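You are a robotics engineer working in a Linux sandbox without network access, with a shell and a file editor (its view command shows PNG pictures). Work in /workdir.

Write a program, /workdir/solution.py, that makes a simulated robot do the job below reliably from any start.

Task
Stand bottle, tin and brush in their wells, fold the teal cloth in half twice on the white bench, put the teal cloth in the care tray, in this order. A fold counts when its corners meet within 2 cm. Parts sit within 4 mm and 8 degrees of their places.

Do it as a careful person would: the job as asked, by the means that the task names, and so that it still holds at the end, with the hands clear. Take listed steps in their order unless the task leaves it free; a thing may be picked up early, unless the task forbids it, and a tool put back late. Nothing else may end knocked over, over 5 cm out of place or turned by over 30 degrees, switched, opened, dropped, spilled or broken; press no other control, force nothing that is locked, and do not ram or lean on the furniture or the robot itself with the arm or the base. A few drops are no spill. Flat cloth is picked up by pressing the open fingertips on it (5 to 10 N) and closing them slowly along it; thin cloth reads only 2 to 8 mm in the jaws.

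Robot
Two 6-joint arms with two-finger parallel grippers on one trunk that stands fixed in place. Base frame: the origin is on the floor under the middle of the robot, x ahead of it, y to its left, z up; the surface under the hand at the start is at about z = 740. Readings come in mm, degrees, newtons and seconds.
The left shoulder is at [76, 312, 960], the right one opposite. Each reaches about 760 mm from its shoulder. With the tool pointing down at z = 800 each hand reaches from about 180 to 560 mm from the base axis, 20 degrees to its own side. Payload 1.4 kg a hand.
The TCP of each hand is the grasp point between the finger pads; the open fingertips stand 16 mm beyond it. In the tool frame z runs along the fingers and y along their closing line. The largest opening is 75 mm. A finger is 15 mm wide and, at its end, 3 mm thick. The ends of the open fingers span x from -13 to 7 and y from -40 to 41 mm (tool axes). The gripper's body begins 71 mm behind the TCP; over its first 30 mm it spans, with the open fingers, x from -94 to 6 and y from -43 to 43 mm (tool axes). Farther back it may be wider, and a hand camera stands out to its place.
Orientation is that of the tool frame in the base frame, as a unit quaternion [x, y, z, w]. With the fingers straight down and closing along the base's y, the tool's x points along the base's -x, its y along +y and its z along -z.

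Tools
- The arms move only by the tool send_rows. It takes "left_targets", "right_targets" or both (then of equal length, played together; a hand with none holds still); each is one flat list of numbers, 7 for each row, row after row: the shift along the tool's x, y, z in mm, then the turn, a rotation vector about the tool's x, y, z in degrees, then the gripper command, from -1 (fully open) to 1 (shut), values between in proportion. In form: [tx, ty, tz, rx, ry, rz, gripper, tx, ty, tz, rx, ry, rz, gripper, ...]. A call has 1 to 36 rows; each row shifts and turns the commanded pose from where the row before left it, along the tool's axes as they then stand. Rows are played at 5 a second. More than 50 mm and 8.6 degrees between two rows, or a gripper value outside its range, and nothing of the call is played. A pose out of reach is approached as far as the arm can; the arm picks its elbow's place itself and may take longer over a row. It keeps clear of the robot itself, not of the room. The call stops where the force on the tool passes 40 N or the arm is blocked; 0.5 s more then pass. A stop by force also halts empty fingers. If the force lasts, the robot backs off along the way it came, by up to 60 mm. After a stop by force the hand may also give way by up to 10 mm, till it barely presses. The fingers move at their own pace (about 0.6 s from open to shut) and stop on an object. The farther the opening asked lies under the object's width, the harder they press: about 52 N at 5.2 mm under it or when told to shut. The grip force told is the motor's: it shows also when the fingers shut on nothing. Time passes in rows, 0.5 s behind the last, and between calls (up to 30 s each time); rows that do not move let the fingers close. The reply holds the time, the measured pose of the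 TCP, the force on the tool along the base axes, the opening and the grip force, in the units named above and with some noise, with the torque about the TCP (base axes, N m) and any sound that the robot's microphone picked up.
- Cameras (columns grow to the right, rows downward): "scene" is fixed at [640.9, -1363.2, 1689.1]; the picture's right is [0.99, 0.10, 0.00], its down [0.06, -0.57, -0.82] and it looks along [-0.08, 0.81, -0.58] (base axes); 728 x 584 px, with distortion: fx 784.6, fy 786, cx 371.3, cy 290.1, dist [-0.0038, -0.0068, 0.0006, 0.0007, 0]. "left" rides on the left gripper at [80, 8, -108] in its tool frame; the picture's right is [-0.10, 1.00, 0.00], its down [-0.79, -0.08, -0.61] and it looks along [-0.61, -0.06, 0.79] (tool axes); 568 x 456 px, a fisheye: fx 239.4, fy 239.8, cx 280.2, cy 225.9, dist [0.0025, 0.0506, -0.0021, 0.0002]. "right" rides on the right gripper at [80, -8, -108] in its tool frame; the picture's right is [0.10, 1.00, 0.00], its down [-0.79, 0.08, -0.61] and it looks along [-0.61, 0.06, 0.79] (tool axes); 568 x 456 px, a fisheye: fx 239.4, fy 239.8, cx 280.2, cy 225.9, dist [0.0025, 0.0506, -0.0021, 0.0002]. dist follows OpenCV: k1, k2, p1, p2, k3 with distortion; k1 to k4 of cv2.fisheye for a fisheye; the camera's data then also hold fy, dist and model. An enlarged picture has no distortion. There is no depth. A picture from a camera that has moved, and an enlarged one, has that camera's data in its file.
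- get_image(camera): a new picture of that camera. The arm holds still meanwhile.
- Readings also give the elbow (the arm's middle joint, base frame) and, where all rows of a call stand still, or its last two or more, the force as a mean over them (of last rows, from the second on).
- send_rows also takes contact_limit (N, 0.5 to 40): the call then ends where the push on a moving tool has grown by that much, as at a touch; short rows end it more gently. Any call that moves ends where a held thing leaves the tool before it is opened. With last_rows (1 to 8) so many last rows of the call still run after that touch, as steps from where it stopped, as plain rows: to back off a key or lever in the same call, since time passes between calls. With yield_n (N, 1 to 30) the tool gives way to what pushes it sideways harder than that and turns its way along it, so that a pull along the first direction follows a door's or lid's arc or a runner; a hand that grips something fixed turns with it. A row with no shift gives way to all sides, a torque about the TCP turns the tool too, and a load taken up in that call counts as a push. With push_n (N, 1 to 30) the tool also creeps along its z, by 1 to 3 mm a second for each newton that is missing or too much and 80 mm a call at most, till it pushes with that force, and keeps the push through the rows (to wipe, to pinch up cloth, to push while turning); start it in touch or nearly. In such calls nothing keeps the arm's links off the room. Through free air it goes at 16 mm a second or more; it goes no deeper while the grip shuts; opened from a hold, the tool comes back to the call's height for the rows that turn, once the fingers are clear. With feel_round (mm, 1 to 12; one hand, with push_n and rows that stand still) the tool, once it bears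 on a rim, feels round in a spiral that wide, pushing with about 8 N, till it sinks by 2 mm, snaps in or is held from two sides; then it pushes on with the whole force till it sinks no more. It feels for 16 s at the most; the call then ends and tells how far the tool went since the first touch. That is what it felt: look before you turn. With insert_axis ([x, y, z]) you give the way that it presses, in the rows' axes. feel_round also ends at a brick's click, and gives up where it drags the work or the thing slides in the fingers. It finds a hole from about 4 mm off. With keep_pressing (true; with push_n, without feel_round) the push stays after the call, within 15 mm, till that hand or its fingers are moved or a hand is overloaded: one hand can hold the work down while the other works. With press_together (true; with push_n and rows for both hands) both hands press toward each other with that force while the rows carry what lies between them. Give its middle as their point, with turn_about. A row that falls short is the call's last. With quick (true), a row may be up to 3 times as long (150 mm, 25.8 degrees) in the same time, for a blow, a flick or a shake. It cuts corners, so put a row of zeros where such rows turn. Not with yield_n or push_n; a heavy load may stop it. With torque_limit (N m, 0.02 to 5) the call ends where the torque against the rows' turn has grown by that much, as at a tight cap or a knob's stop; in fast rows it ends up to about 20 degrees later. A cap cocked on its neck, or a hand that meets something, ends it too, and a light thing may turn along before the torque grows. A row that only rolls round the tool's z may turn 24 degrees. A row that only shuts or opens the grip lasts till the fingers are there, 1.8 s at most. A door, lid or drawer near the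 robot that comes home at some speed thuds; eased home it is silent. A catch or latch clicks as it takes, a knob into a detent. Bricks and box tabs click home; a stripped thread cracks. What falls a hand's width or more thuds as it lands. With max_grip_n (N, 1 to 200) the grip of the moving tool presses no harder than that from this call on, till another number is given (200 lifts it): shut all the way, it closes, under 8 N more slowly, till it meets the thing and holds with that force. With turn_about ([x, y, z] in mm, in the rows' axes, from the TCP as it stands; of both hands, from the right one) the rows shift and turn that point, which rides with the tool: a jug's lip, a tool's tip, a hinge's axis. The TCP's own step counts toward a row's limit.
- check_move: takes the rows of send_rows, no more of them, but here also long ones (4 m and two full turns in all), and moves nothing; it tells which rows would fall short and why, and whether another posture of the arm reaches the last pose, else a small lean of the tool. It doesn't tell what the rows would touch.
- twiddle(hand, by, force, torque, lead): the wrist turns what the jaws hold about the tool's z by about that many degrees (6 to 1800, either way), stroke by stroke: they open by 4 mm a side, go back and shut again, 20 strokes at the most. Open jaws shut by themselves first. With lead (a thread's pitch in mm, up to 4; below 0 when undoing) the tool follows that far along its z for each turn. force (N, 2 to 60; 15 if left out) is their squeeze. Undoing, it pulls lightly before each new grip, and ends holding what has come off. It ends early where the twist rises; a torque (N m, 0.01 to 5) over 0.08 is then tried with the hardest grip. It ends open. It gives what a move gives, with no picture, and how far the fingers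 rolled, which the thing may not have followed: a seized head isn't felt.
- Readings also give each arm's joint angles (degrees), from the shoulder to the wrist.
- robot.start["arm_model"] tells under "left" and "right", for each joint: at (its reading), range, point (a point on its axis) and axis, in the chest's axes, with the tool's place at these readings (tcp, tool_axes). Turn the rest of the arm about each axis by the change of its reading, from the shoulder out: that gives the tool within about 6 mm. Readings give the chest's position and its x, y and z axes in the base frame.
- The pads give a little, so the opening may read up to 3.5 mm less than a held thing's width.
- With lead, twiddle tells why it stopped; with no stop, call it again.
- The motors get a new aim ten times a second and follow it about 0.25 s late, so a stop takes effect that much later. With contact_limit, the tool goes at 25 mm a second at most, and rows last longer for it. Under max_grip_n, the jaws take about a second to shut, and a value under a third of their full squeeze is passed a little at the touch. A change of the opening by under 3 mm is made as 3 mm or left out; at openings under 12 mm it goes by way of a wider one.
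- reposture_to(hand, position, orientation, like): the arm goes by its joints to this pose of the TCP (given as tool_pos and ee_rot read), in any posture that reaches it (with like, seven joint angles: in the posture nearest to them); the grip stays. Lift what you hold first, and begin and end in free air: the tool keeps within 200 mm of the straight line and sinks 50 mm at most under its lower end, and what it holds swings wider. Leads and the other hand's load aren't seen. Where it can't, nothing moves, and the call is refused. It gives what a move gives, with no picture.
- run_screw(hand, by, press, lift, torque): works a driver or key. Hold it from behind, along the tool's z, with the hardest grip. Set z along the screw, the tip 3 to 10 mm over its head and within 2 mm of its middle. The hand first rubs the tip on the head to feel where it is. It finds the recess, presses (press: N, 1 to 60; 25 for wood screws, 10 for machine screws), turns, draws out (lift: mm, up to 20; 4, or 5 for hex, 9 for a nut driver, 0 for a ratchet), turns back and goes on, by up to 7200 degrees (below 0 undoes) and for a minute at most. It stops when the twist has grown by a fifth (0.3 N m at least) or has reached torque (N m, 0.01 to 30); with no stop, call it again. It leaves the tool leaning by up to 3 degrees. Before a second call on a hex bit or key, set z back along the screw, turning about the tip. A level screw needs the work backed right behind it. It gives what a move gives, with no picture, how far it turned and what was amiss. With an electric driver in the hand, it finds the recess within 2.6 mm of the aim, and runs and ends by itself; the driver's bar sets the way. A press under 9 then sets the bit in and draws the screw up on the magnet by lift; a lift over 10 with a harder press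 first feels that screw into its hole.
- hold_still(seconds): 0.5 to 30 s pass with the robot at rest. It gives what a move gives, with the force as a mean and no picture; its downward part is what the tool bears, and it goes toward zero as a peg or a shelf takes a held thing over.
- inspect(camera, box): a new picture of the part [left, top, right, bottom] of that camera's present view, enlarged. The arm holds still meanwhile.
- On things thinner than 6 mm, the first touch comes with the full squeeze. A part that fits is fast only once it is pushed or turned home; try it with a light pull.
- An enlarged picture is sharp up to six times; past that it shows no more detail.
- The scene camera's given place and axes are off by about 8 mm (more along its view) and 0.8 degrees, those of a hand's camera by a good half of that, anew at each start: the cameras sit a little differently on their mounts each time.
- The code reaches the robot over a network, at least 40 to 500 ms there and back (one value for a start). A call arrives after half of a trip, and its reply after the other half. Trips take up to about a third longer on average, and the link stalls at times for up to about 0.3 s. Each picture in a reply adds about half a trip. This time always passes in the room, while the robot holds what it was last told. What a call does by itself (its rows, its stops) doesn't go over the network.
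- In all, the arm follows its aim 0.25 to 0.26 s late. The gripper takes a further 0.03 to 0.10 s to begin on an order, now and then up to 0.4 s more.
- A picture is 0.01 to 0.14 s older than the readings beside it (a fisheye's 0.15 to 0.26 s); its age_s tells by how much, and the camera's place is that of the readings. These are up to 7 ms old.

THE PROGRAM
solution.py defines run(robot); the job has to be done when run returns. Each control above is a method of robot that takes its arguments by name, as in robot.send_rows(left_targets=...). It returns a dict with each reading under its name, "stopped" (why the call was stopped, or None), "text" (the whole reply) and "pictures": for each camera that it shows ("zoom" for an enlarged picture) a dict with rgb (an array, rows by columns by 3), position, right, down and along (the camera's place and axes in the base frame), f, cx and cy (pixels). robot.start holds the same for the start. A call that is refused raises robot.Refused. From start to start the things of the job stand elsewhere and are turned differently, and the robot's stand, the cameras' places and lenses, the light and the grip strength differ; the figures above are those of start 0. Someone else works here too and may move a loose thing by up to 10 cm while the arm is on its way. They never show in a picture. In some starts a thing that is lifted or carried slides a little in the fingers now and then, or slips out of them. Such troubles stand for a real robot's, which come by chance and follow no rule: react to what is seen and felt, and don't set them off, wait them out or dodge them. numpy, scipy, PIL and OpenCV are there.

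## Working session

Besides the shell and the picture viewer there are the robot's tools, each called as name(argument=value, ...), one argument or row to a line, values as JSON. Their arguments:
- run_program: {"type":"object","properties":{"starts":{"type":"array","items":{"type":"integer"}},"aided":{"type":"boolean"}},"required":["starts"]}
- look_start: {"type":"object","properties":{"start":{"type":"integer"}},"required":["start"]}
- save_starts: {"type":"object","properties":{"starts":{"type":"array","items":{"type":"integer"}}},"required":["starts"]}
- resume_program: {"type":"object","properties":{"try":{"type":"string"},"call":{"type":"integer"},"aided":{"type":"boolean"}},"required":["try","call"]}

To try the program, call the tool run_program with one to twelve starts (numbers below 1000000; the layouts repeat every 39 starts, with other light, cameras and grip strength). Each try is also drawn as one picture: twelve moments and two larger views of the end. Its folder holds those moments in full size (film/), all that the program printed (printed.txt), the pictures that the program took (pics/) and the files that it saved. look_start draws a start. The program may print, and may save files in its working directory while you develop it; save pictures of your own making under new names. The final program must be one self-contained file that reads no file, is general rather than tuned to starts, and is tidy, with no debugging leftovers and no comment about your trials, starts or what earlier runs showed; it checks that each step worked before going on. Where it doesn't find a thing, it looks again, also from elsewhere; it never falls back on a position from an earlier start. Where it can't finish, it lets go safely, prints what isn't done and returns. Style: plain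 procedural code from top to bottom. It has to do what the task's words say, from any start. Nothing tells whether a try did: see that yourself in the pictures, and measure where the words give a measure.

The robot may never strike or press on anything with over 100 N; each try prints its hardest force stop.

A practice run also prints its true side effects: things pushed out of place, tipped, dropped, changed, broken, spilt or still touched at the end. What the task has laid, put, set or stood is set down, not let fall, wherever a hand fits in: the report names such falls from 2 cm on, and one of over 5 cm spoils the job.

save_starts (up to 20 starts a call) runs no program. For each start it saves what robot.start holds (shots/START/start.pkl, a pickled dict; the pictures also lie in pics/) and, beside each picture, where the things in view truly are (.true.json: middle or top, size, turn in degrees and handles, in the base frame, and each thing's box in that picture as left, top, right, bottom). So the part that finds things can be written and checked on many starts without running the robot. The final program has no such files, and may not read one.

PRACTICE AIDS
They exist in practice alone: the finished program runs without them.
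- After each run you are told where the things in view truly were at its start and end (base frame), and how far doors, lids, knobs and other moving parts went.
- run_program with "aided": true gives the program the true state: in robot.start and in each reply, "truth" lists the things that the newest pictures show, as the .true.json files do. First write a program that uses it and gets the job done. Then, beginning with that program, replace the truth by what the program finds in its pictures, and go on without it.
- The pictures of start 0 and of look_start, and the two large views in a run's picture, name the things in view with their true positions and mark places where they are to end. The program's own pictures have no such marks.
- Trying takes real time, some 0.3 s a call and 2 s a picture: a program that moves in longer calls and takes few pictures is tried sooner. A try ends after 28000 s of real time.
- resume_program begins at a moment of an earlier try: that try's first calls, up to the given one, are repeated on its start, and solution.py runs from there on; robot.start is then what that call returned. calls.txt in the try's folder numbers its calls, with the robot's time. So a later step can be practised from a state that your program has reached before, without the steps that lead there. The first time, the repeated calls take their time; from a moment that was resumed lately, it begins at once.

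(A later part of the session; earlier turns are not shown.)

View /workdir/dev/m1.png

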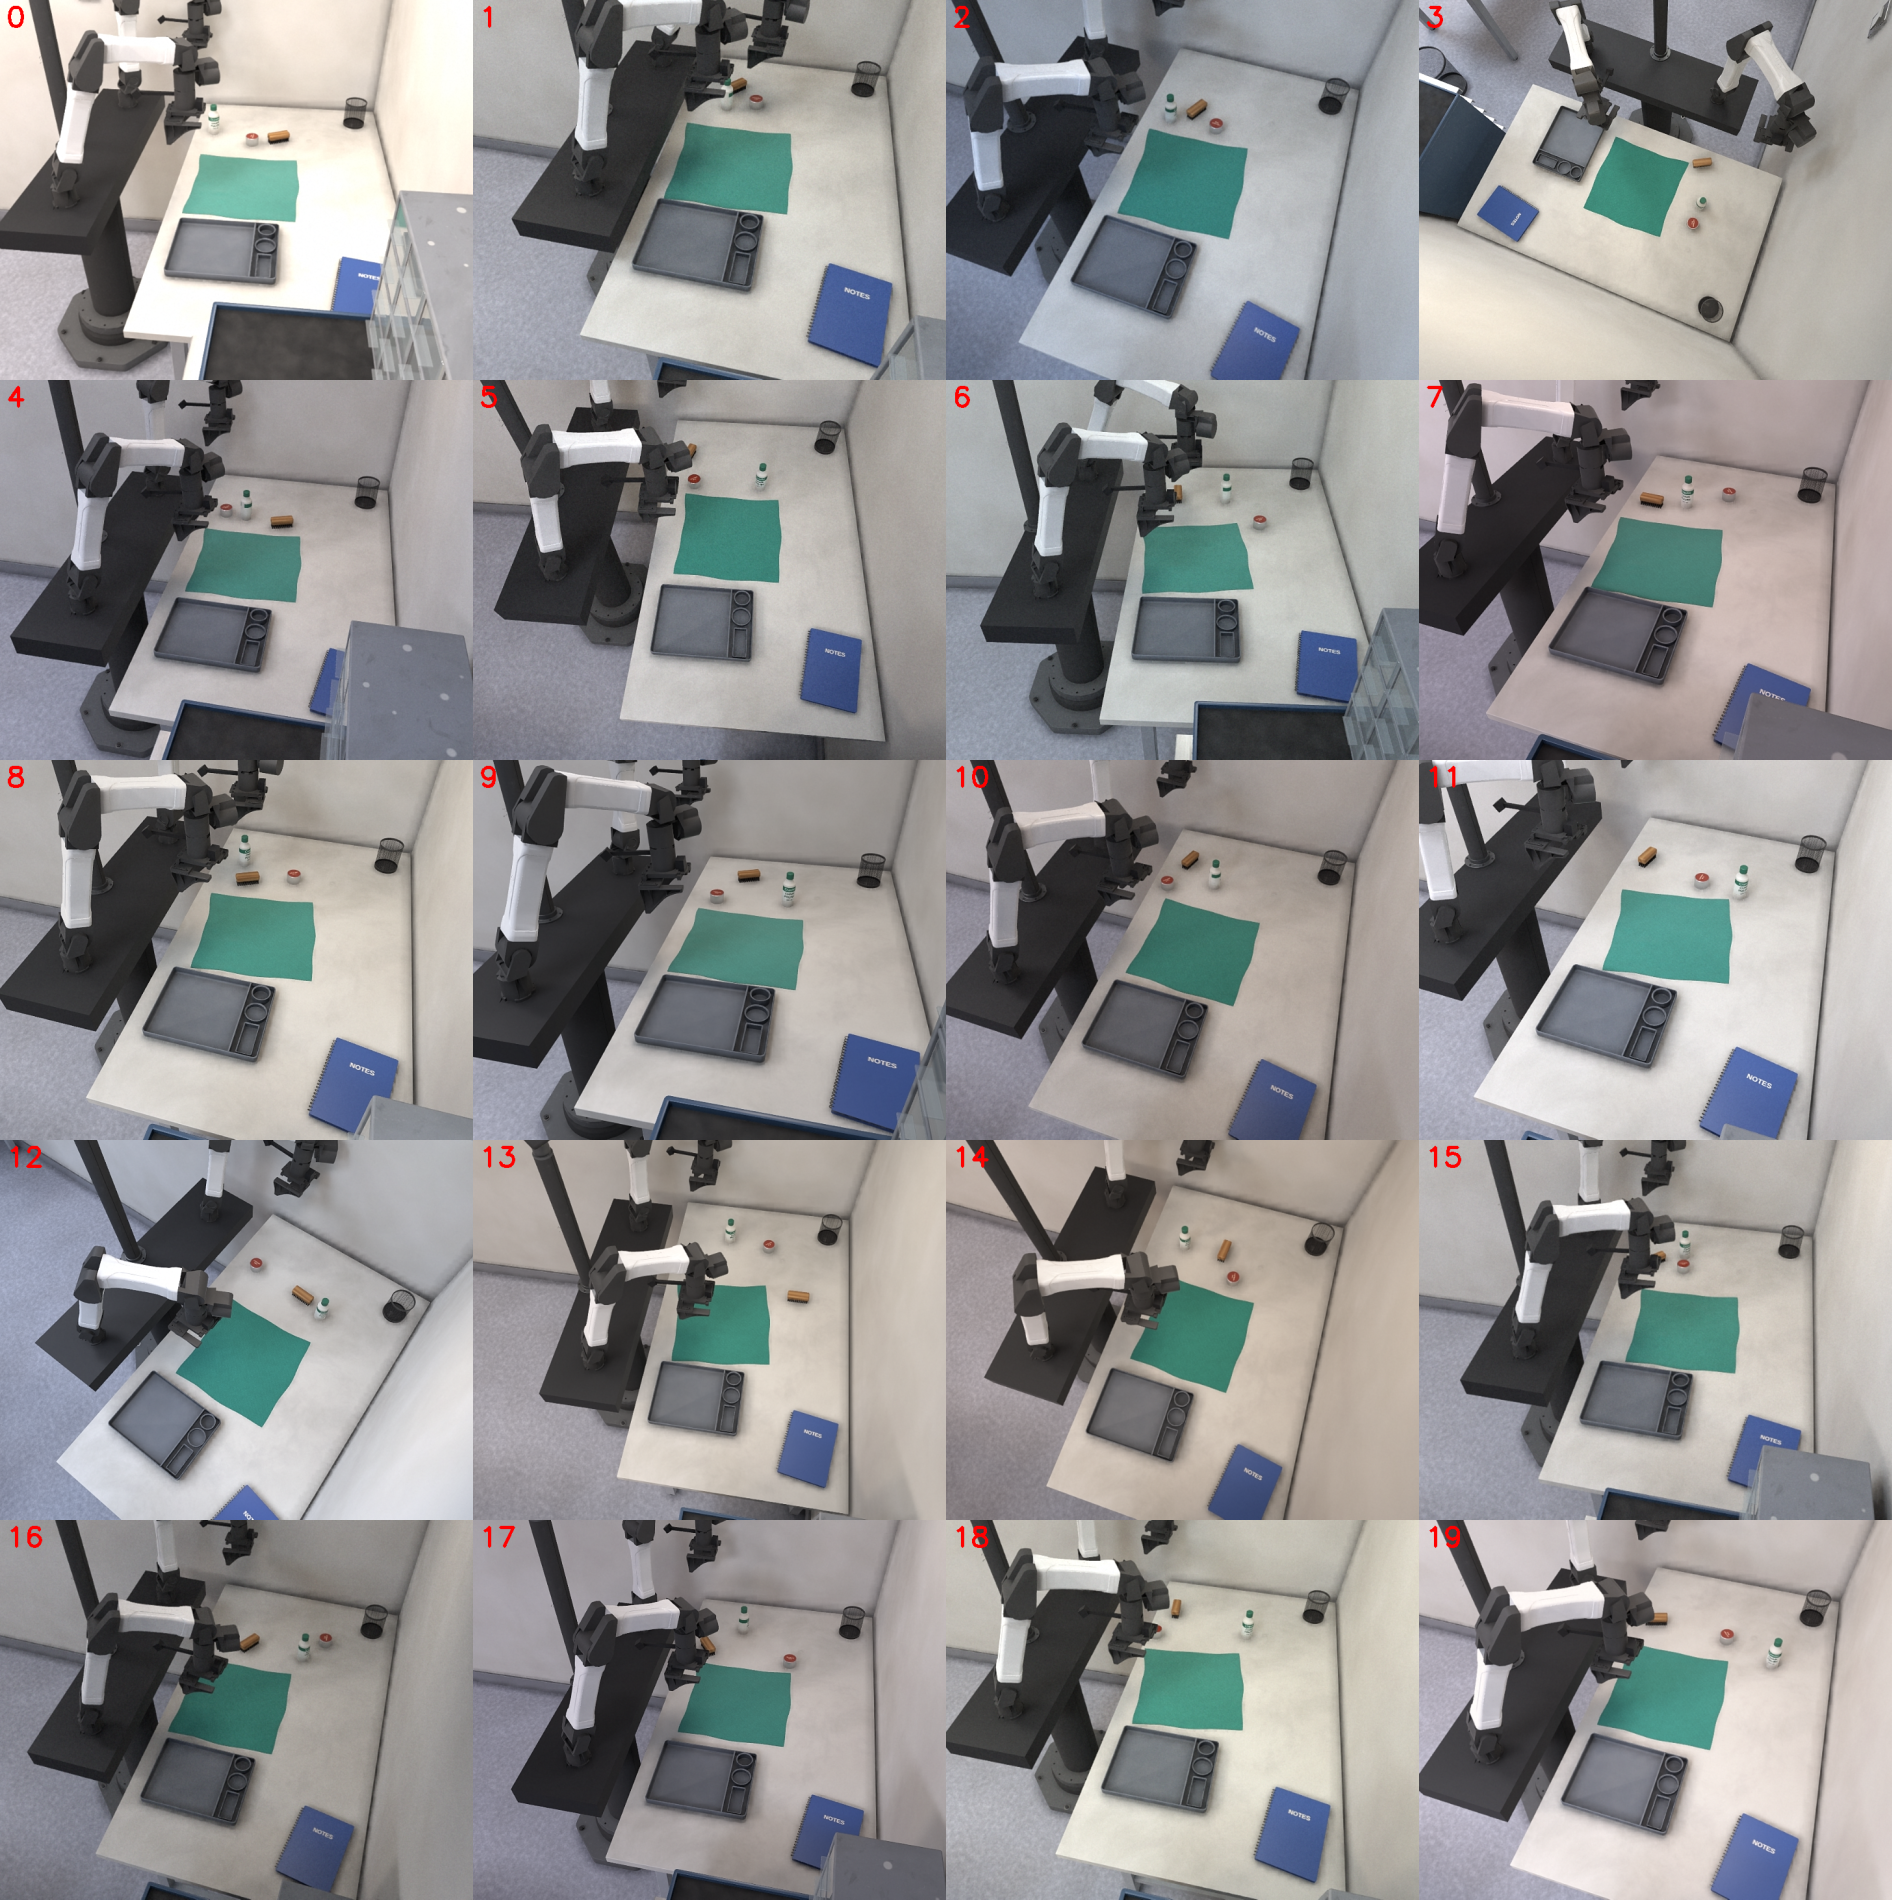

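View /workdir/dev/m2.png

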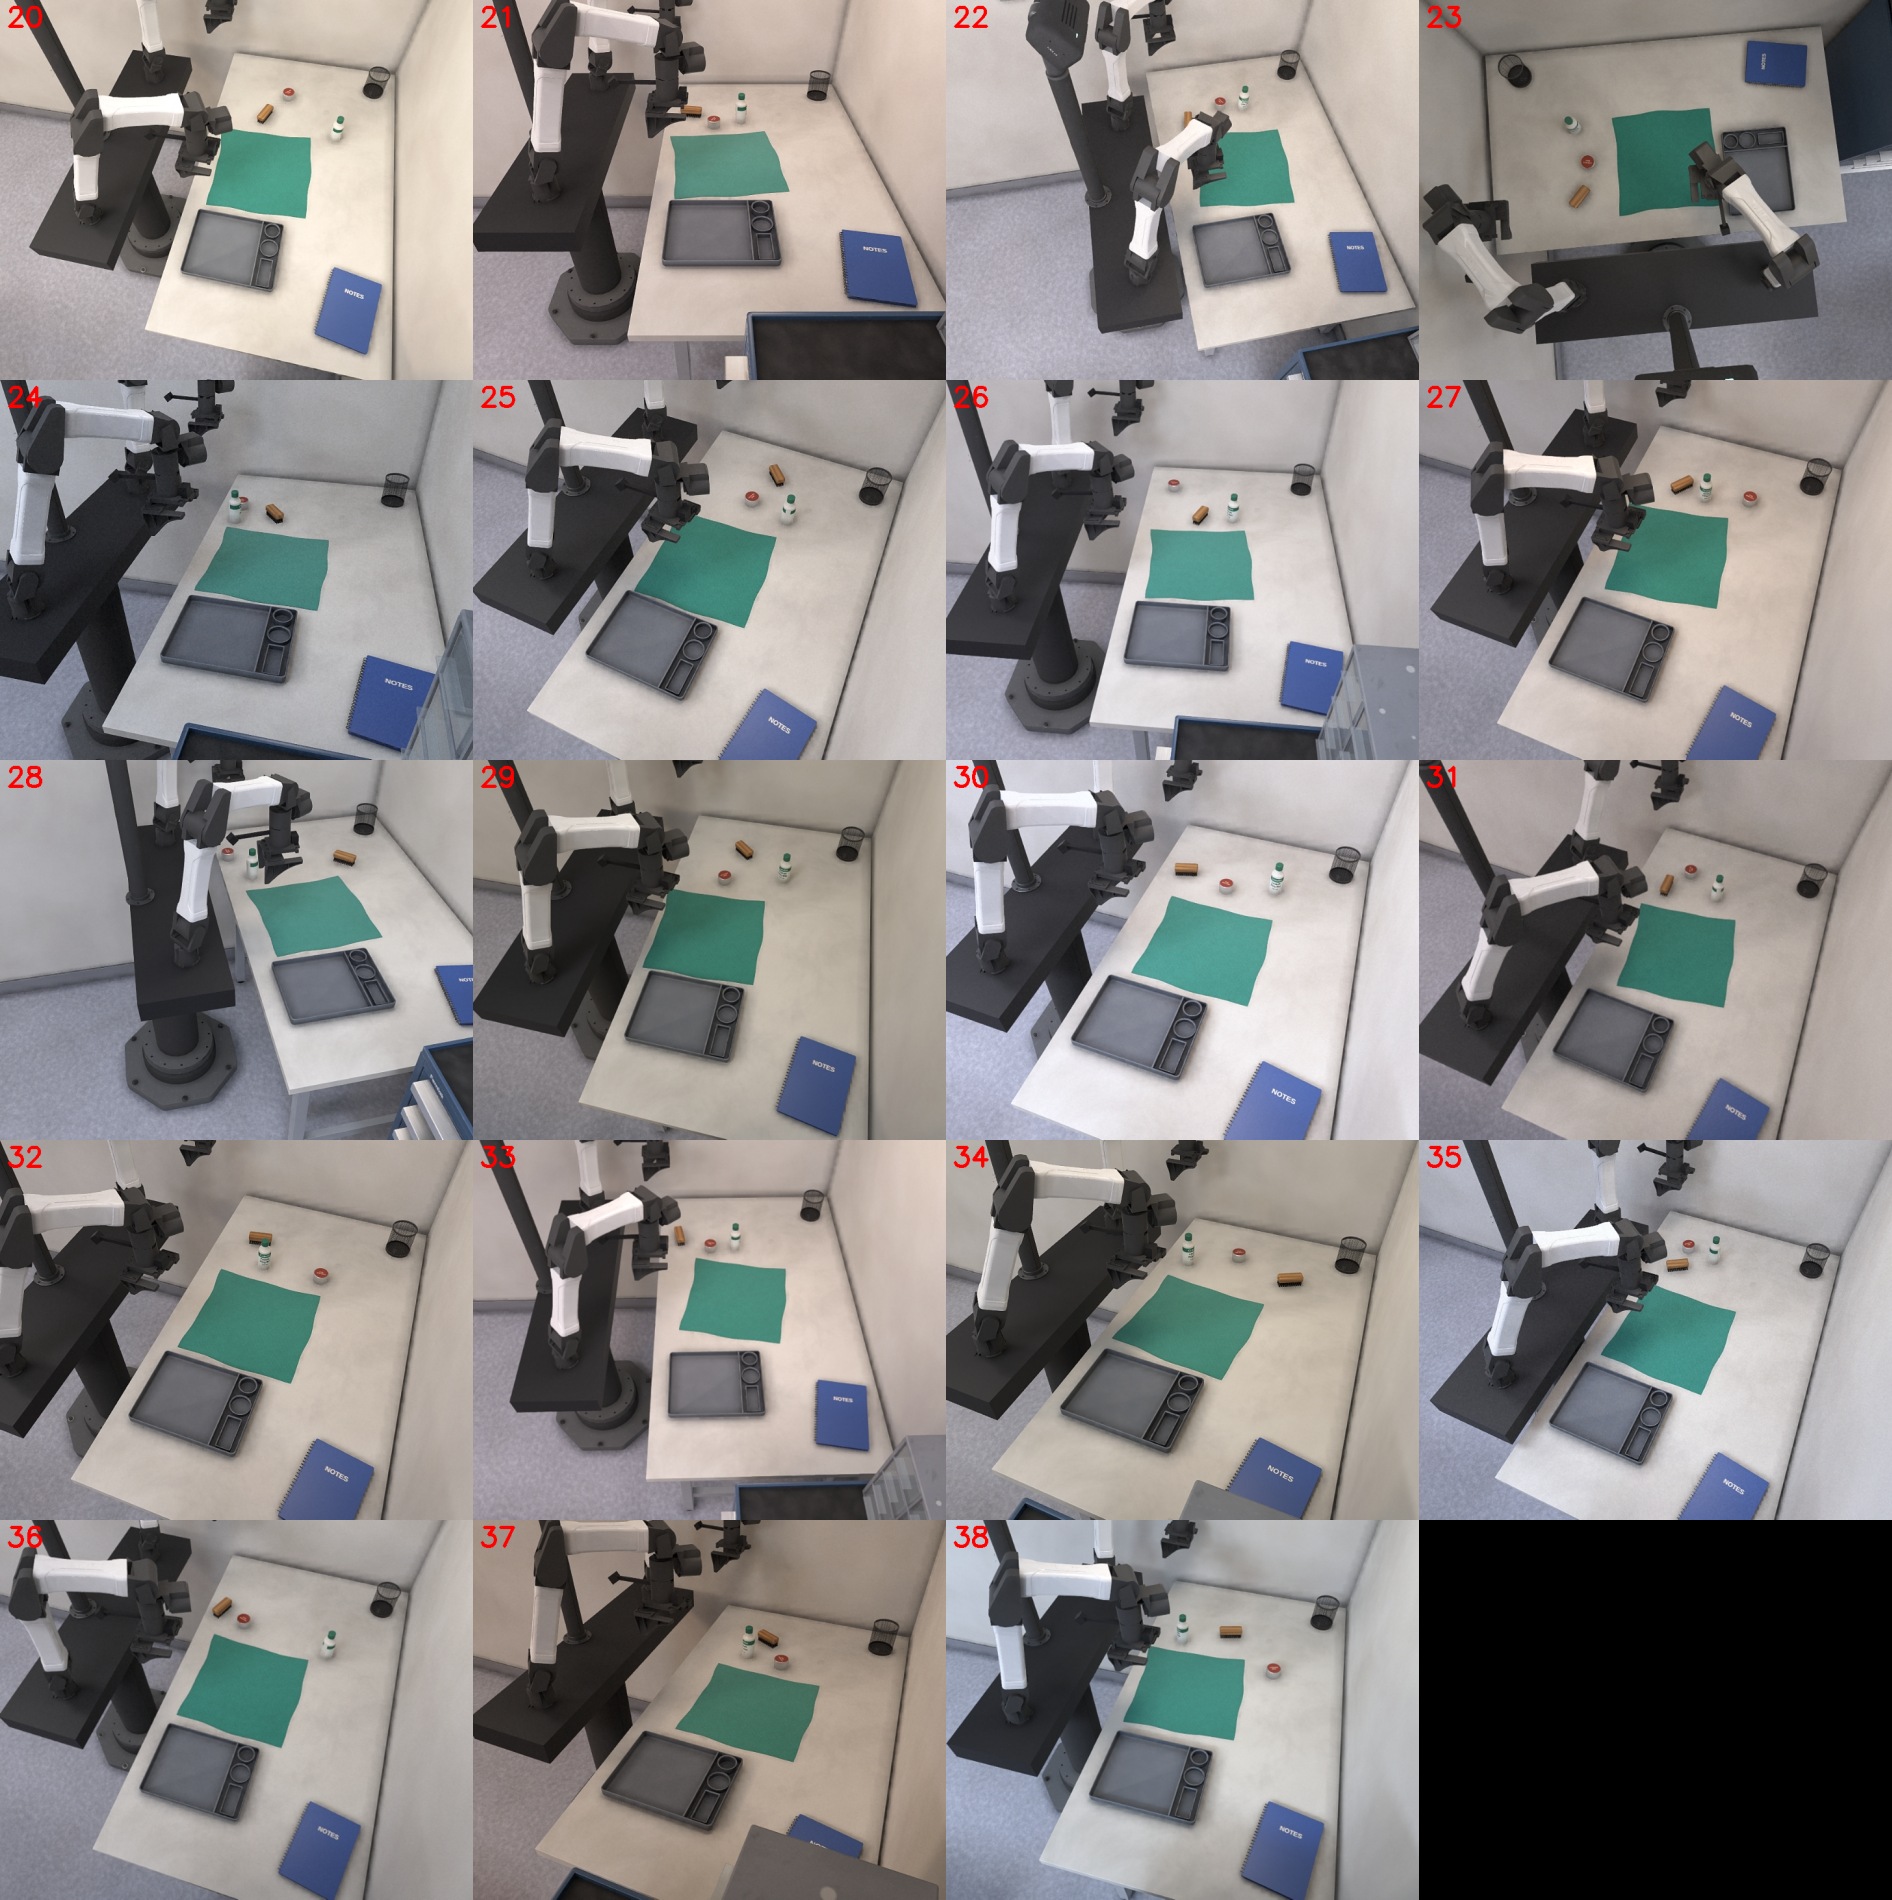

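```bash
cd /workdir; cat > solution.py <<'E'
import numpy as np, time, pickle
from scipy.spatial.transform import Rotation as Rot
def run(robot):
    print([a for a in dir(robot) if not a.startswith('_')])
    t0=time.time()
    r=robot.inspect(camera='scene',box=[360,335,450,440]); print(r['text']); print({k:v for k,v in r['pictures']['zoom'].items() if k!='rgb'}, r['pictures']['zoom']['rgb'].shape)
    r=robot.inspect(camera='scene',box=[310,150,460,240]); print(r['pictures']['zoom']['rgb'].shape)
    r=robot.inspect(camera='scene',box=[200,0,360,230]); print(r['pictures']['zoom']['rgb'].shape)
    print(time.time()-t0)
    def show(r): print(r['t'],r['right_tool_pos'],r['right_ee_rot'],r['right_contact_force'],r['right_joint angles'],r['right_gripper_width'],r['stopped'],list(r.get('pictures',{})),round(time.time()-t0,1))
    for i in range(3):
        r=robot.send_rows(right_targets=[0,0,0,0,0,0,-1]); show(r)
    print(r['text']); print(r.keys()); print(r.get('truth'))
    for i in range(3):
        r=robot.send_rows(right_targets=[-25,-25,0,0,0,0,-1]*2); show(r)
    for i in range(2):
        r=robot.send_rows(right_targets=[0,0,0,0,0,0,-1]); show(r)
    for i in range(3):
        r=robot.send_rows(right_targets=[0,0,25,0,0,0,-1]*2); show(r)
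    for i in range(6):
        r=robot.send_rows(right_targets=[-1,0,0,0,0,0,-1]); show(r)
    r=robot.get_image(camera='right'); print(r['text'])
    r=robot.inspect(camera='right',box=[180,120,380,320]); print({k:v for k,v in r['pictures']['zoom'].items() if k!='rgb'}, r['pictures']['zoom']['rgb'].shape)
    r=robot.check_move(right_targets=[-300,0,0,0,0,0,-1]); print(r)
    r=robot.hold_still(seconds=1); show(r)
E
```

```text
(no output)
```

run_program(
  starts=[0],
  aided=true,
)

```text
start 0: the program ran to its end; ended at 18 s after 24 calls; force stops 0; side effects: none; picture: runs/003_start0/film.png
truly, at the start (base frame, mm): polish bottle middle [370.0, 341.0, 797.0], turned 27.0 degrees; wax tin middle [521.0, 271.0, 756.0], turned -97.0 degrees; upholstery brush middle [617.0, 298.0, 758.0], turned 25.0 degrees; teal cloth middle [520.0, -2.0, 741.0], its own corners [[345.0, 176.0, 741.0], [345.0, -167.0, 741.0], [687.0, -173.0, 741.0], [686.0, 170.0, 741.0]], 100% lying open; white bench top [645.0, -15.0, 740.0], turned -90.0 degrees; care tray top [461.0, -325.0, 744.0], turned -90.0 degrees; care tray middle [495.0, -325.0, 752.0], turned -90.0 degrees
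truly, at the end (base frame, mm): polish bottle middle [370.0, 341.0, 797.0], turned 27.0 degrees; wax tin middle [521.0, 271.0, 756.0], turned -97.0 degrees; upholstery brush middle [617.0, 298.0, 758.0], turned 25.0 degrees; teal cloth middle [520.0, -2.0, 741.0], its own corners [[345.0, 176.0, 741.0], [345.0, -167.0, 741.0], [687.0, -173.0, 741.0], [686.0, 170.0, 741.0]], 100% lying open; white bench top [645.0, -15.0, 740.0], turned -90.0 degrees; care tray top [461.0, -325.0, 744.0], turned -90.0 degrees; care tray middle [495.0, -325.0, 752.0], turned -90.0 degrees
e [] 15.7
12.8 [443.8, -230.2, 830.8] [0.0, 1.0, 0.002, 0.002] [-1.9, -0.6, -0.4] [9.2, 41.6, 0.0, 82.1, 56.1, 89.9, 9.2] 75.1 None [] 16.7
13.6 [445.5, -230.1, 830.3] [0.0, 1.0, 0.002, 0.002] [-1.5, 0.6, -0.2] [9.2, 42.0, 0.0, 81.6, 56.1, 89.9, 9.2] 75.1 None [] 17.6
14.5 [446.5, -230.2, 830.2] [0.0, 1.0, 0.002, 0.004] [-3.1, -0.4, -0.6] [9.2, 42.2, 0.0, 81.3, 56.2, 89.9, 9.2] 75.1 None [] 18.4
15.3 [448.0, -230.4, 830.3] [0.0, 1.0, 0.002, 0.004] [-2.2, 0.1, 0.1] [9.1, 42.4, 0.0, 80.8, 56.4, 89.9, 9.1] 75.1 None [] 19.0
16.1 [448.4, -230.4, 830.4] [0.0, 1.0, 0.002, 0.004] [-2.9, -0.9, 0.5] [9.1, 42.5, 0.0, 80.6, 56.4, 89.9, 9.1] 75.1 None [] 19.7
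taken
{'position': array([ 368.2, -238.6,  937.6]), 'right': array([-0.0972,  0.9953,  0.0025]), 'down': array([0.7822, 0.0749, 0.6186]), 'along': array([ 0.6155,  0.0621, -0.7857]), 'f': 599.9, 'cx': 284.4, 'cy': 302.5, 'age_s': 0.187} (568, 568, 3)
{'stopped': None, 'text': 'right hand would fall short: row 1 (row 1: joint 4 at its end (1 is at the shoulder); short by 211.0 mm and 0.0 degrees; no clear posture reaches the last pose from here)', 'right hand would fall short': 'row 1 (row 1: joint 4 at its end (1 is at the shoulder); short by 211.0 mm and 0.0 degrees; no clear posture reaches the last pose from here)', 'truth': [{'name': 'polish bottle', 'centre': [370.0, 341.0, 797.0], 'size': [40.0, 40.0, 114.0], 'yaw': 27.0, 'tilt': 0, 'foot_top_z': [740.0, 854.0]}, {'name': 'wax tin', 'centre': [521.0, 271.0, 756.0], 'size': [48.0, 48.0, 32.0], 'yaw': -97.0, 'tilt': 0, 'foot_top_z': [740.0, 772.0]}, {'name': 'upholstery brush', 'centre': [617.0, 298.0, 758.0], 'size': [80.0, 31.0, 36.0], 'yaw': 25.0, 'tilt': 0, 'foot_top_z': [740.0, 776.0]}, {'name': 'teal cloth', 'centre': [520.0, -2.0, 741.0], 'corners': [[345.0, -167.0, 741.0], [687.0, -173.0, 741.0], [686.0, 170.0, 741.0], [345.0, 176.0, 741.0]], 'top_z': 742.0, 'own_corners': [[345.0, 176.0, 741.0], [345.0, -167.0, 741.0], [687.0, -173.0, 741.0], [686.0, 170.0, 741.0]], 'lies_open': 1.0}, {'name': 'white bench', 'top': [645.0, -15.0, 740.0], 'size': [1190.0, 690.0], 'yaw': -90.0}, {'name': 'care tray', 'top': [461.0, -325.0, 744.0], 'size': [212.0, 212.0], 'yaw': -90.0}, {'name': 'care tray', 'centre': [495.0, -325.0, 752.0], 'size': [222.0, 290.0, 24.0], 'yaw': -90.0, 'tilt': 0, 'foot_top_z': [740.0, 764.0]}], 'pictures': {}}
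18.3 [448.5, -230.3, 830.4] [0.0, 1.0, 0.002, 0.004] [-1.4, 0.1, -0.4] [9.1, 42.5, 0.0, 80.6, 56.4, 89.9, 9.1] 75.1 None [] 24.2
```

```bash
cd /workdir/runs/003_start0; ls . pics film; cut -c1-400 printed.txt | head -48; head -8 calls.txt | cut -c1-200
```

```text
.:
calls.txt
film
film.png
pics
printed.txt
solution.py

film:
00_0s.png
01_0s.png
02_5s.png
03_5s.png
04_5s.png
05_11s.png
06_11s.png
07_16s.png
08_16s.png
09_16s.png
10_18s.png
11_18s.png

pics:
000_left.json
000_left.png
000_right.json
000_right.png
000_scene.json
000_scene.png
001_zoom.json
001_zoom.png
002_zoom.json
002_zoom.png
003_zoom.json
003_zoom.png
024_right.json
024_right.png
025_zoom.json
025_zoom.png
['Refused', 'start']
5.55 times; it has an f, cx and cy of its own
{'position': array([  640.9, -1363.2,  1689.1]), 'right': array([0.9949, 0.1011, 0.    ]), 'down': array([ 0.0582, -0.5722, -0.8181]), 'along': array([-0.0827,  0.8139, -0.5751]), 'f': 4351.4, 'cx': 177.0, 'cy': -248.6, 'age_s': 0.067} (581, 728, 3)
(581, 728, 3)
(581, 728, 3)
3.42911958694458
1.4 [316.5, -105.1, 981.8] [-0.001, 1.0, 0.004, 0.0] [-0.4, -0.2, -0.4] [32.8, 18.8, 0.0, 82.2, 78.7, 89.6, 32.7] 75.1 None [] 4.1
2.3 [316.5, -105.1, 981.8] [-0.001, 1.0, 0.004, 0.0] [-0.6, 0.2, 0.0] [32.8, 18.8, 0.0, 82.2, 78.7, 89.6, 32.7] 75.1 None [] 4.8
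3.1 [316.5, -105.1, 981.8] [-0.001, 1.0, 0.004, 0.0] [-0.4, -0.8, -0.4] [32.8, 18.8, 0.0, 82.2, 78.7, 89.6, 32.7] 75.1 None [] 5.6
t: 3.1
left_tool_pos: [250.0, 480.3, 994.7]
left_ee_rot: [-0.002, 1.0, 0.009, 0.001]
left_contact_force: [-0.4, 0.8, -0.7]
left_mean force: [-0.11, -0.14, -0.11]
left_ft_torque: [-0.01, -0.01, 0.02]
left_gripper_width: 75.1
left_grasp_force: 0.1
left_joint angles: [-37.2, 4.5, 0.0, 96.5, 78.3, 90.8, -37.0]
left_elbow: [92.9, 325.0, 1223.0]
right_tool_pos: [316.5, -105.1, 981.8]
right_ee_rot: [-0.001, 1.0, 0.004, 0.0]
right_contact_force: [-0.4, -0.8, -0.4]
right_mean force: [-0.09, 0.34, -0.17]
right_ft_torque: [0.0, 0.0, 0.02]
right_gripper_width: 75.1
right_grasp_force: 0.1
right_joint angles: [32.8, 18.8, 0.0, 82.2, 78.7, 89.6, 32.7]
right_elbow: [148.1, -243.1, 1209.9]
right joints allow a turn about the tool's z of: [80.0, -160.0]
chest position: [0.1, -0.0, 959.9]
chest axes: [[1.0, 0.0, 0.0], [0.0, 1.0, 0.0], [0.0, 0.0, 1.0]]
dict_keys(['stopped', 'text', 't', 'left_tool_pos', 'left_ee_rot', 'left_contact_force', 'left_mean force', 'left_ft_torque', 'left_gripper_width', 'left_grasp_force', 'left_joint angles', 'left_elbow', 'right_tool_pos', 'right_ee_rot', 'right_contact_force', 'right_mean force', 'right_ft_torque', 'right_gripper_width', 'right_grasp_force', 'right_joint angles', 'right_elbow', "right joints allow 
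[{'name': 'polish bottle', 'centre': [370.0, 341.0, 797.0], 'size': [40.0, 40.0, 114.0], 'yaw': 27.0, 'tilt': 0, 'foot_top_z': [740.0, 854.0]}, {'name': 'wax tin', 'centre': [521.0, 271.0, 756.0], 'size': [48.0, 48.0, 32.0], 'yaw': -97.0, 'tilt': 0, 'foot_top_z': [740.0, 772.0]}, {'name': 'upholstery brush', 'centre': [617.0, 298.0, 758.0], 'size': [80.0, 31.0, 36.0], 'yaw': 25.0, 'tilt': 0, 'foot
4.2 [366.5, -154.8, 983.2] [0.001, 1.0, 0.004, 0.004] [-5.9, -1.3, -2.6] [22.4, 23.6, 0.0, 75.2, 80.7, 89.7, 22.4] 75.1 None [] 6.7
5.2 [415.8, -205.5, 982.0] [0.001, 1.0, 0.003, 0.004] [-10.3, -2.1, -5.2] [13.2, 31.9, 0.0, 63.0, 84.6, 89.8, 13.3] 75.1 None [] 7.7
6.2 [442.5, -231.0, 979.9] [0.001, 1.0, 0.002, 0.004] [-3.0, -0.1, -1.6] [9.1, 38.2, 0.0, 53.4, 87.8, 89.9, 9.2] 75.1 None [] 9.5
7.1 [442.6, -231.0, 979.9] [0.001, 1.0, 0.002, 0.004] [-3.3, -0.5, -1.6] [9.1, 38.2, 0.0, 53.4, 87.8, 89.9, 9.2] 75.1 None [] 10.4
7.9 [442.6, -231.0, 979.9] [0.001, 1.0, 0.002, 0.004] [-3.1, -0.6, -0.8] [9.1, 38.2, 0.0, 53.4, 87.8, 89.9, 9.2] 75.1 None [] 11.4
8.9 [441.4, -231.7, 926.3] [0.001, 1.0, 0.001, -0.004] [4.6, 1.1, 1.8] [9.1, 37.5, 0.0, 67.0, 76.0, 89.9, 9.2] 75.1 None [] 12.4
10.1 [443.1, -229.5, 883.5] [-0.001, 1.0, 0.002, 0.005] [6.6, -0.1, 1.0] [9.3, 37.9, 0.0, 76.0, 65.5, 89.9, 9.2] 75.1 None [] 13.4
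11.1 [443.8, -229.7, 832.0] [-0.001, 1.0, 0.002, 0.003] [-2.0, 0.1, 2.0] [9.3, 41.4, 0.0, 82.2, 55.9, 89.9, 9.2] 75.1 None [] 14.1
11.9 [442.9, -230.0, 830.9] [-0.001, 1.0, 0.002, 0.001] [-4.9, -0.3, 0.3] [9.3, 41.6, 0.0, 82.2, 56.1, 89.9, 9.2] 75.1 None [] 15.7
12.8 [443.8, -230.2, 830.8] [0.0, 1.0, 0.002, 0.002] [-1.9, -0.6, -0.4] [9.2, 41.6, 0.0, 82.1, 56.1, 89.9, 9.2] 75.1 None [] 16.7
13.6 [445.5, -230.1, 830.3] [0.0, 1.0, 0.002, 0.002] [-1.5, 0.6, -0.2] [9.2, 42.0, 0.0, 81.6, 56.1, 89.9, 9.2] 75.1 None [] 17.6
14.5 [446.5, -230.2, 830.2] [0.0, 1.0, 0.002, 0.004] [-3.1, -0.4, -0.6] [9.2, 42.2, 0.0, 81.3, 56.2, 89.9, 9.2] 75.1 None [] 18.4
15.3 [448.0, -230.4, 830.3] [0.0, 1.0, 0.002, 0.004] [-2.2, 0.1, 0.1] [9.1, 42.4, 0.0, 80.8, 56.4, 89.9, 9.1] 75.1 None [] 19.0
16.1 [448.4, -230.4, 830.4] [0.0, 1.0, 0.002, 0.004] [-2.9, -0.9, 0.5] [9.1, 42.5, 0.0, 80.6, 56.4, 89.9, 9.1] 75.1 None [] 19.7
taken
1 0.1 s inspect
2 0.3 s inspect
3 0.5 s inspect
4 1.4 s send_rows
5 2.3 s send_rows
6 3.1 s send_rows
7 4.2 s send_rows
8 5.2 s send_rows
```

View /workdir/runs/003_start0/pics/001_zoom.png

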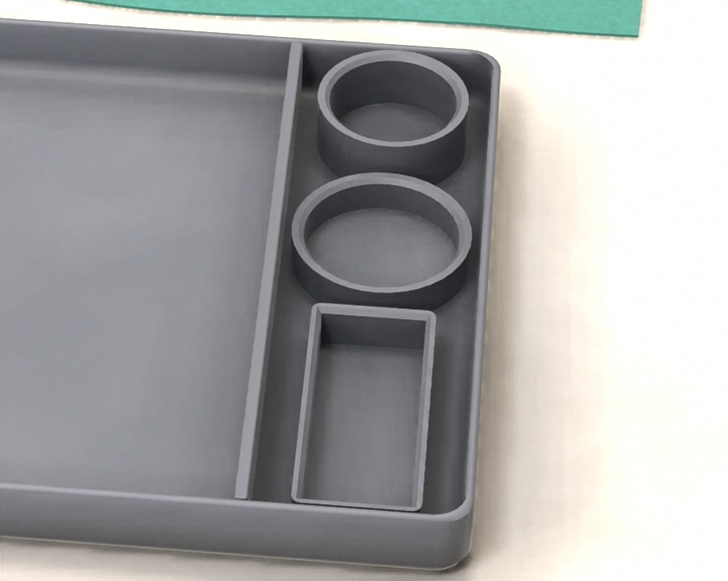

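View /workdir/runs/003_start0/pics/002_zoom.png

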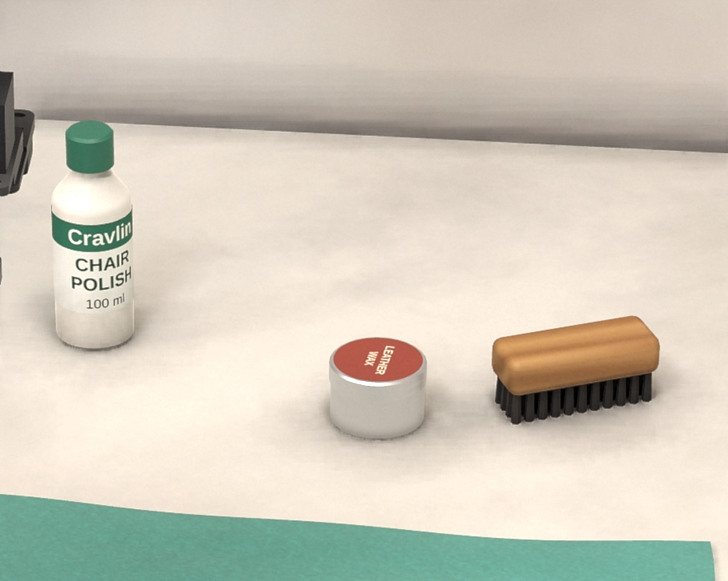

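View /workdir/runs/003_start0/pics/003_zoom.png

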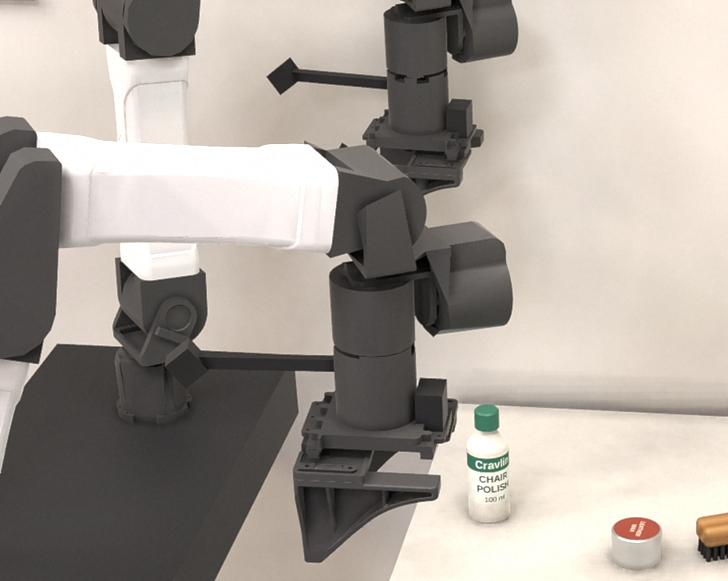

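View /workdir/runs/003_start0/pics/024_right.png

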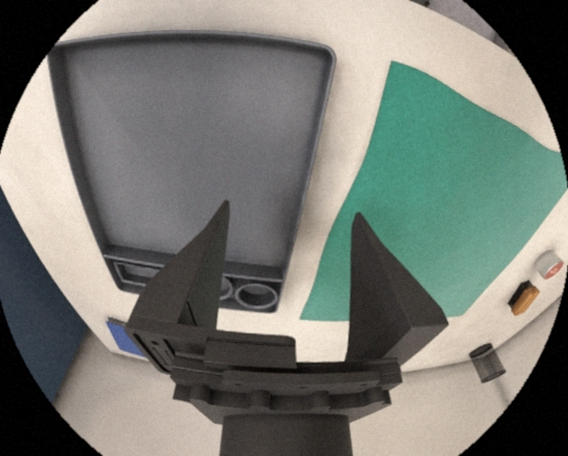

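View /workdir/runs/003_start0/film.png

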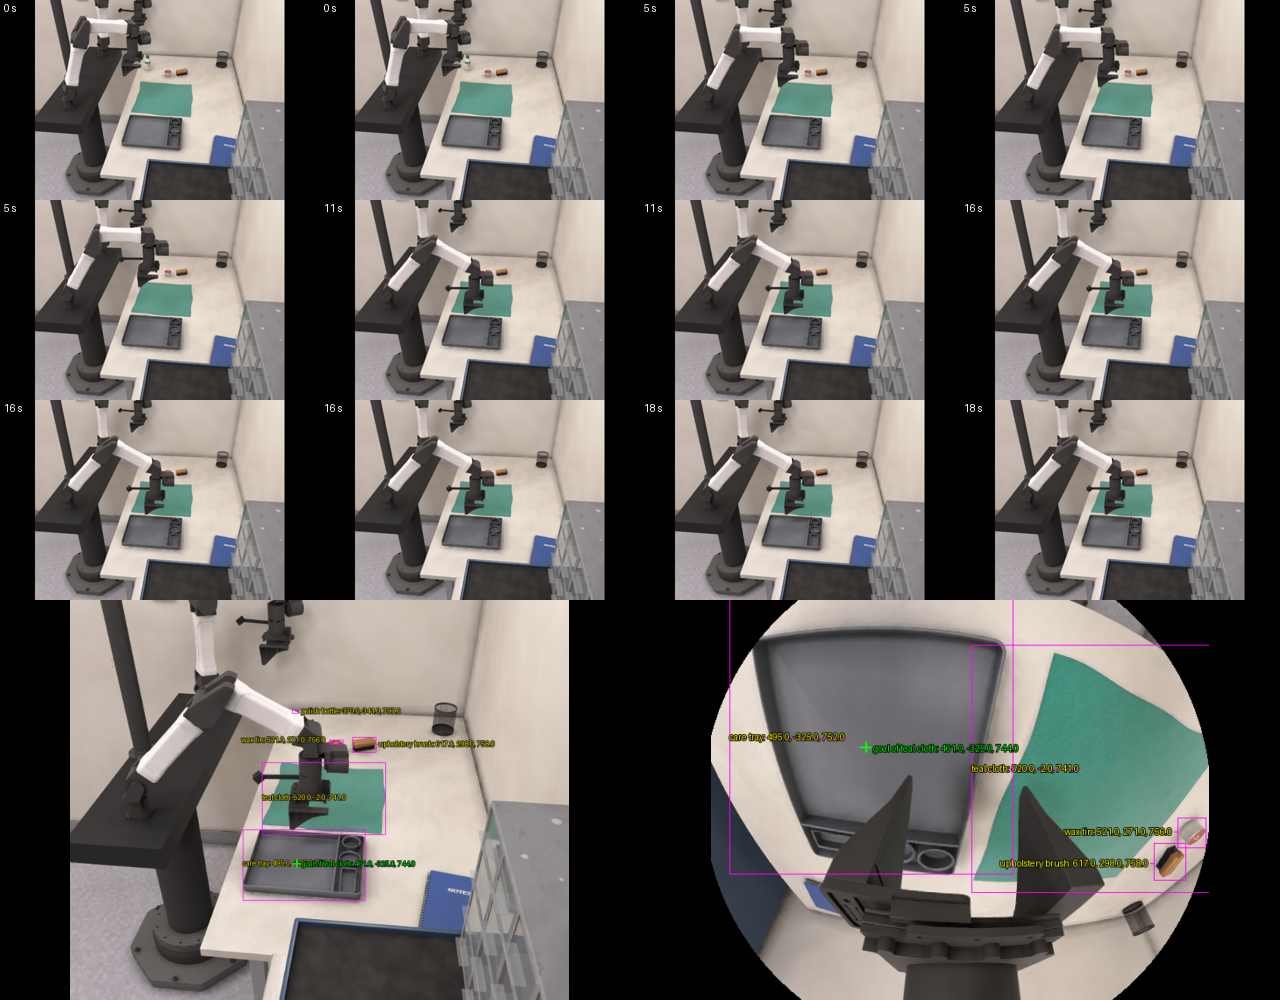

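```bash
cd /workdir; cat > dev/p_kin.py <<'E'
import numpy as np
import cv2
from scipy.spatial.transform import Rotation as Rot

SIDES = ('left', 'right')
SIGN = {'left': 1.0, 'right': -1.0}
UP = np.array([0.0, 0.0, 1.0])
BENCH = 740.0
S = {}


def rotv(v):
    return Rot.from_rotvec(v, degrees=True).as_matrix()


def vec_of(R):
    return Rot.from_matrix(R).as_rotvec(degrees=True)


def unit(v):
    return np.asarray(v, float) / np.linalg.norm(v)


def wrap(a, period=360.0):
    return (a + period / 2) % period - period / 2


def heading(v):
    return np.degrees(np.arctan2(v[1], v[0]))


def along(a):
    return np.array([np.cos(np.radians(a)), np.sin(np.radians(a)), 0.0])


def at(p, z):
    return np.array([p[0], p[1], z], float)


def tool(yaw, pitch=0.0, roll=0.0):
    """Tool axes: fingers down, back of the hand toward yaw, fingertips swung that way by pitch and to its left by roll."""
    return rotv([0, 0, yaw]) @ rotv([roll, 0, 0]) @ rotv([0, -pitch, 0]) @ np.diag([-1.0, 1.0, -1.0])


def arm_base(side):
    return np.array([60.0, 300.0 * SIGN[side], 960.0])


def joints_for(side, p, R):
    """Joint angles that put the TCP at p with axes R, and their least distance from a limit in degrees."""
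    z = R[:, 2]
    w = p - 166.4 * z - 44.0 * R[:, 0] - arm_base(side)
    psi = heading(w)
    out, across = along(psi), along(psi + 90)
    pitch = np.degrees(np.arctan2(z @ out, -z[2]))
    swing = np.degrees(np.arcsin(np.clip(z @ across, -1, 1)))
    r = w @ out - 74.05 * np.sin(np.radians(pitch)) - 20.0
    h = w[2] + 74.05 * np.cos(np.radians(pitch))
    d = np.hypot(r, h)
    c = (d * d - 264.0 ** 2 - 252.2 ** 2) / (2 * 264.0 * 252.2)
    if abs(c) >= 1:
        return None, -10 - abs(d - 516.2) / 5
    bend = np.degrees(np.arccos(c))
    q2 = np.degrees(np.arctan2(r, h) - np.arctan2(252.2 * np.sin(np.radians(bend)), 264.0 + 252.2 * c))
    q3 = bend + 13.77
    x0 = -(out * np.cos(np.radians(pitch)) + UP * np.sin(np.radians(pitch)))
    spin = np.degrees(np.arctan2(np.cross(x0, R[:, 0]) @ z, x0 @ R[:, 0]))
    s = SIGN[side]
    q = np.array([-s * psi, q2, 0.0, q3, 180 - pitch - q2 - q3, 90 + s * swing, -s * spin])
    room = min(118 - q2, q2 + 88, 175 - q3, bend - 12, 88 - abs(q[4]), 88 - abs(swing), 118 - abs(spin), 130 - abs(psi))
    return q, room


def pose_for(side, q):
    """TCP place and axes at these joint angles."""
    s = SIGN[side]
    psi, pitch = -s * q[0], 180 - q[1] - q[3] - q[4]
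    a, b, c = np.radians([q[1], q[1] + q[3] - 13.77, pitch])
    w = along(psi) * (20 + 264 * np.sin(a) + 252.2 * np.sin(b) + 74.05 * np.sin(c))
    w = w + UP * (264 * np.cos(a) + 252.2 * np.cos(b) - 74.05 * np.cos(c))
    R = tool(psi, pitch) @ rotv([-s * (q[5] - 90), 0, 0]) @ rotv([0, 0, -s * q[6]])
    return arm_base(side) + w + 166.4 * R[:, 2] + 44.0 * R[:, 0], R
E
cat > dev/t_kin.py <<'E'
exec(open('dev/p_kin.py').read())
import pickle
def fkm(m,q):
    R=np.eye(3);p=np.zeros(3)
    for i in range(7):
        Ri=rotv(np.array(m['axis'][i])*(q[i]-m['at'][i])); pt=np.array(m['point'][i])
        p=p+R@(pt-Ri@pt);R=R@Ri
    return R@m['tcp']+p+[0,0,960], R@np.array(m['tool_axes']).T
rng=np.random.default_rng(0)
for i in [0,1,5,9,22]:
    s=pickle.load(open(f'shots/{i}/start.pkl','rb'))
    for side in SIDES:
        q=np.array(s[side+'_joint angles']);p=np.array(s[side+'_tool_pos']);R=Rot.from_quat(s[side+'_ee_rot']).as_matrix()
        q2=np.array([rng.uniform(-40,40),40,0,80,30,rng.uniform(50,130),rng.uniform(-100,100)])
        pm,Rm=fkm(s['arm_model'][side],q2)
        pp,RR=pose_for(side,q2)
        print(i,side,np.round(joints_for(side,p,R)[0]-q,2),np.round(joints_for(side,pm,Rm)[0]-q2,2),np.round(pp-pm,1),np.round(vec_of(RR.T@Rm),2))
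print('max reach by pitch and z')
for z in [752,770,800,850,900,950]:
    o=[]
    for pitch in [-30,-15,0,15,30,40,50,60,75,90]:
        rr=[r for r in range(50,800,2) if joints_for('right',np.array([60+r,-300,z]),tool(0,pitch))[1]>2]
        o.append(f'{pitch}:{rr[0]}-{rr[-1]}' if rr else f'{pitch}:-')
    print(z,' '.join(o))
E
python3 dev/t_kin.py
```

```text
0 left [ 0.04 -0.05  0.    0.09 -0.06 -0.05 -0.05] [-0.01 -0.01  0.    0.01  0.01  0.   -0.  ] [ 0.  -0.1 -0. ] [ 0.01  0.01 -0.01]
0 right [-0.03  0.02  0.   -0.06  0.09  0.01 -0.04] [-0.   -0.01  0.    0.02 -0.01 -0.    0.01] [ 0. -0.  0.] [-0.    0.    0.01]
1 left [-0.04 -0.02  0.   -0.03 -0.05 -0.08 -0.04] [ 0.01 -0.02  0.    0.01  0.    0.01  0.  ] [ 0.1  0.1 -0.1] [-0.   -0.01  0.01]
1 right [ 0.03 -0.08  0.    0.12 -0.12  0.04  0.04] [-0.    0.02  0.   -0.04  0.03  0.01  0.  ] [-0.1 -0.  -0.1] [-0.    0.01  0.  ]
5 left [ 0.03  0.09  0.   -0.07  0.01 -0.08 -0.08] [-0.01 -0.02  0.   -0.    0.03 -0.01 -0.01] [-0.  -0.1 -0.2] [-0. -0.  0.]
5 right [ 0.05 -0.01  0.   -0.   -0.03  0.01  0.04] [ 0.01 -0.    0.   -0.02  0.02  0.   -0.  ] [-0.1 -0.  -0.1] [-0.   -0.01 -0.  ]
9 left [ 0.05  0.07  0.   -0.11  0.02 -0.05  0.07] [-0.   -0.02  0.    0.03  0.    0.    0.  ] [ 0.1  0.  -0. ] [ 0.    0.   -0.01]
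9 right [-0.02  0.03  0.   -0.02 -0.08 -0.02 -0.03] [ 0.   -0.02  0.    0.02  0.   -0.    0.  ] [ 0.  -0.1 -0.1] [-0.  0. -0.]
22 left [ 0.04  0.07  0.   -0.09  0.08  0.01  0.05] [-0.   -0.02  0.    0.02 -0.   -0.   -0.  ] [ 0.1 -0.  -0.1] [ 0. -0. -0.]
22 right [-0.02 -0.03  0.    0.03 -0.01  0.04 -0.02] [-0.   -0.03  0.    0.03 -0.01  0.    0.  ] [ 0.1  0.1 -0. ] [ 0.  0. -0.]
max reach by pitch and z
752 -30:50-354 -15:50-426 0:64-486 15:128-550 30:194-612 40:236-652 50:268-686 60:330-716 75:472-742 90:592-744
770 -30:50-348 -15:50-424 0:56-484 15:118-548 30:188-612 40:232-652 50:270-688 60:308-716 75:458-746 90:586-750
800 -30:50-336 -15:50-416 0:50-480 15:84-544 30:166-608 40:220-650 50:266-686 60:300-718 75:430-750 90:572-758
850 -30:50-304 -15:50-392 0:50-470 15:50-534 30:70-600 40:116-642 50:228-682 60:288-716 75:348-752 90:536-768
900 -30:50-252 -15:50-354 0:50-448 15:50-518 30:50-584 40:92-628 50:140-670 60:184-708 75:324-750 90:478-772
950 -30:82-114 -15:50-288 0:50-410 15:50-494 30:50-564 40:74-610 50:108-656 60:160-696 75:218-744 90:348-770
```

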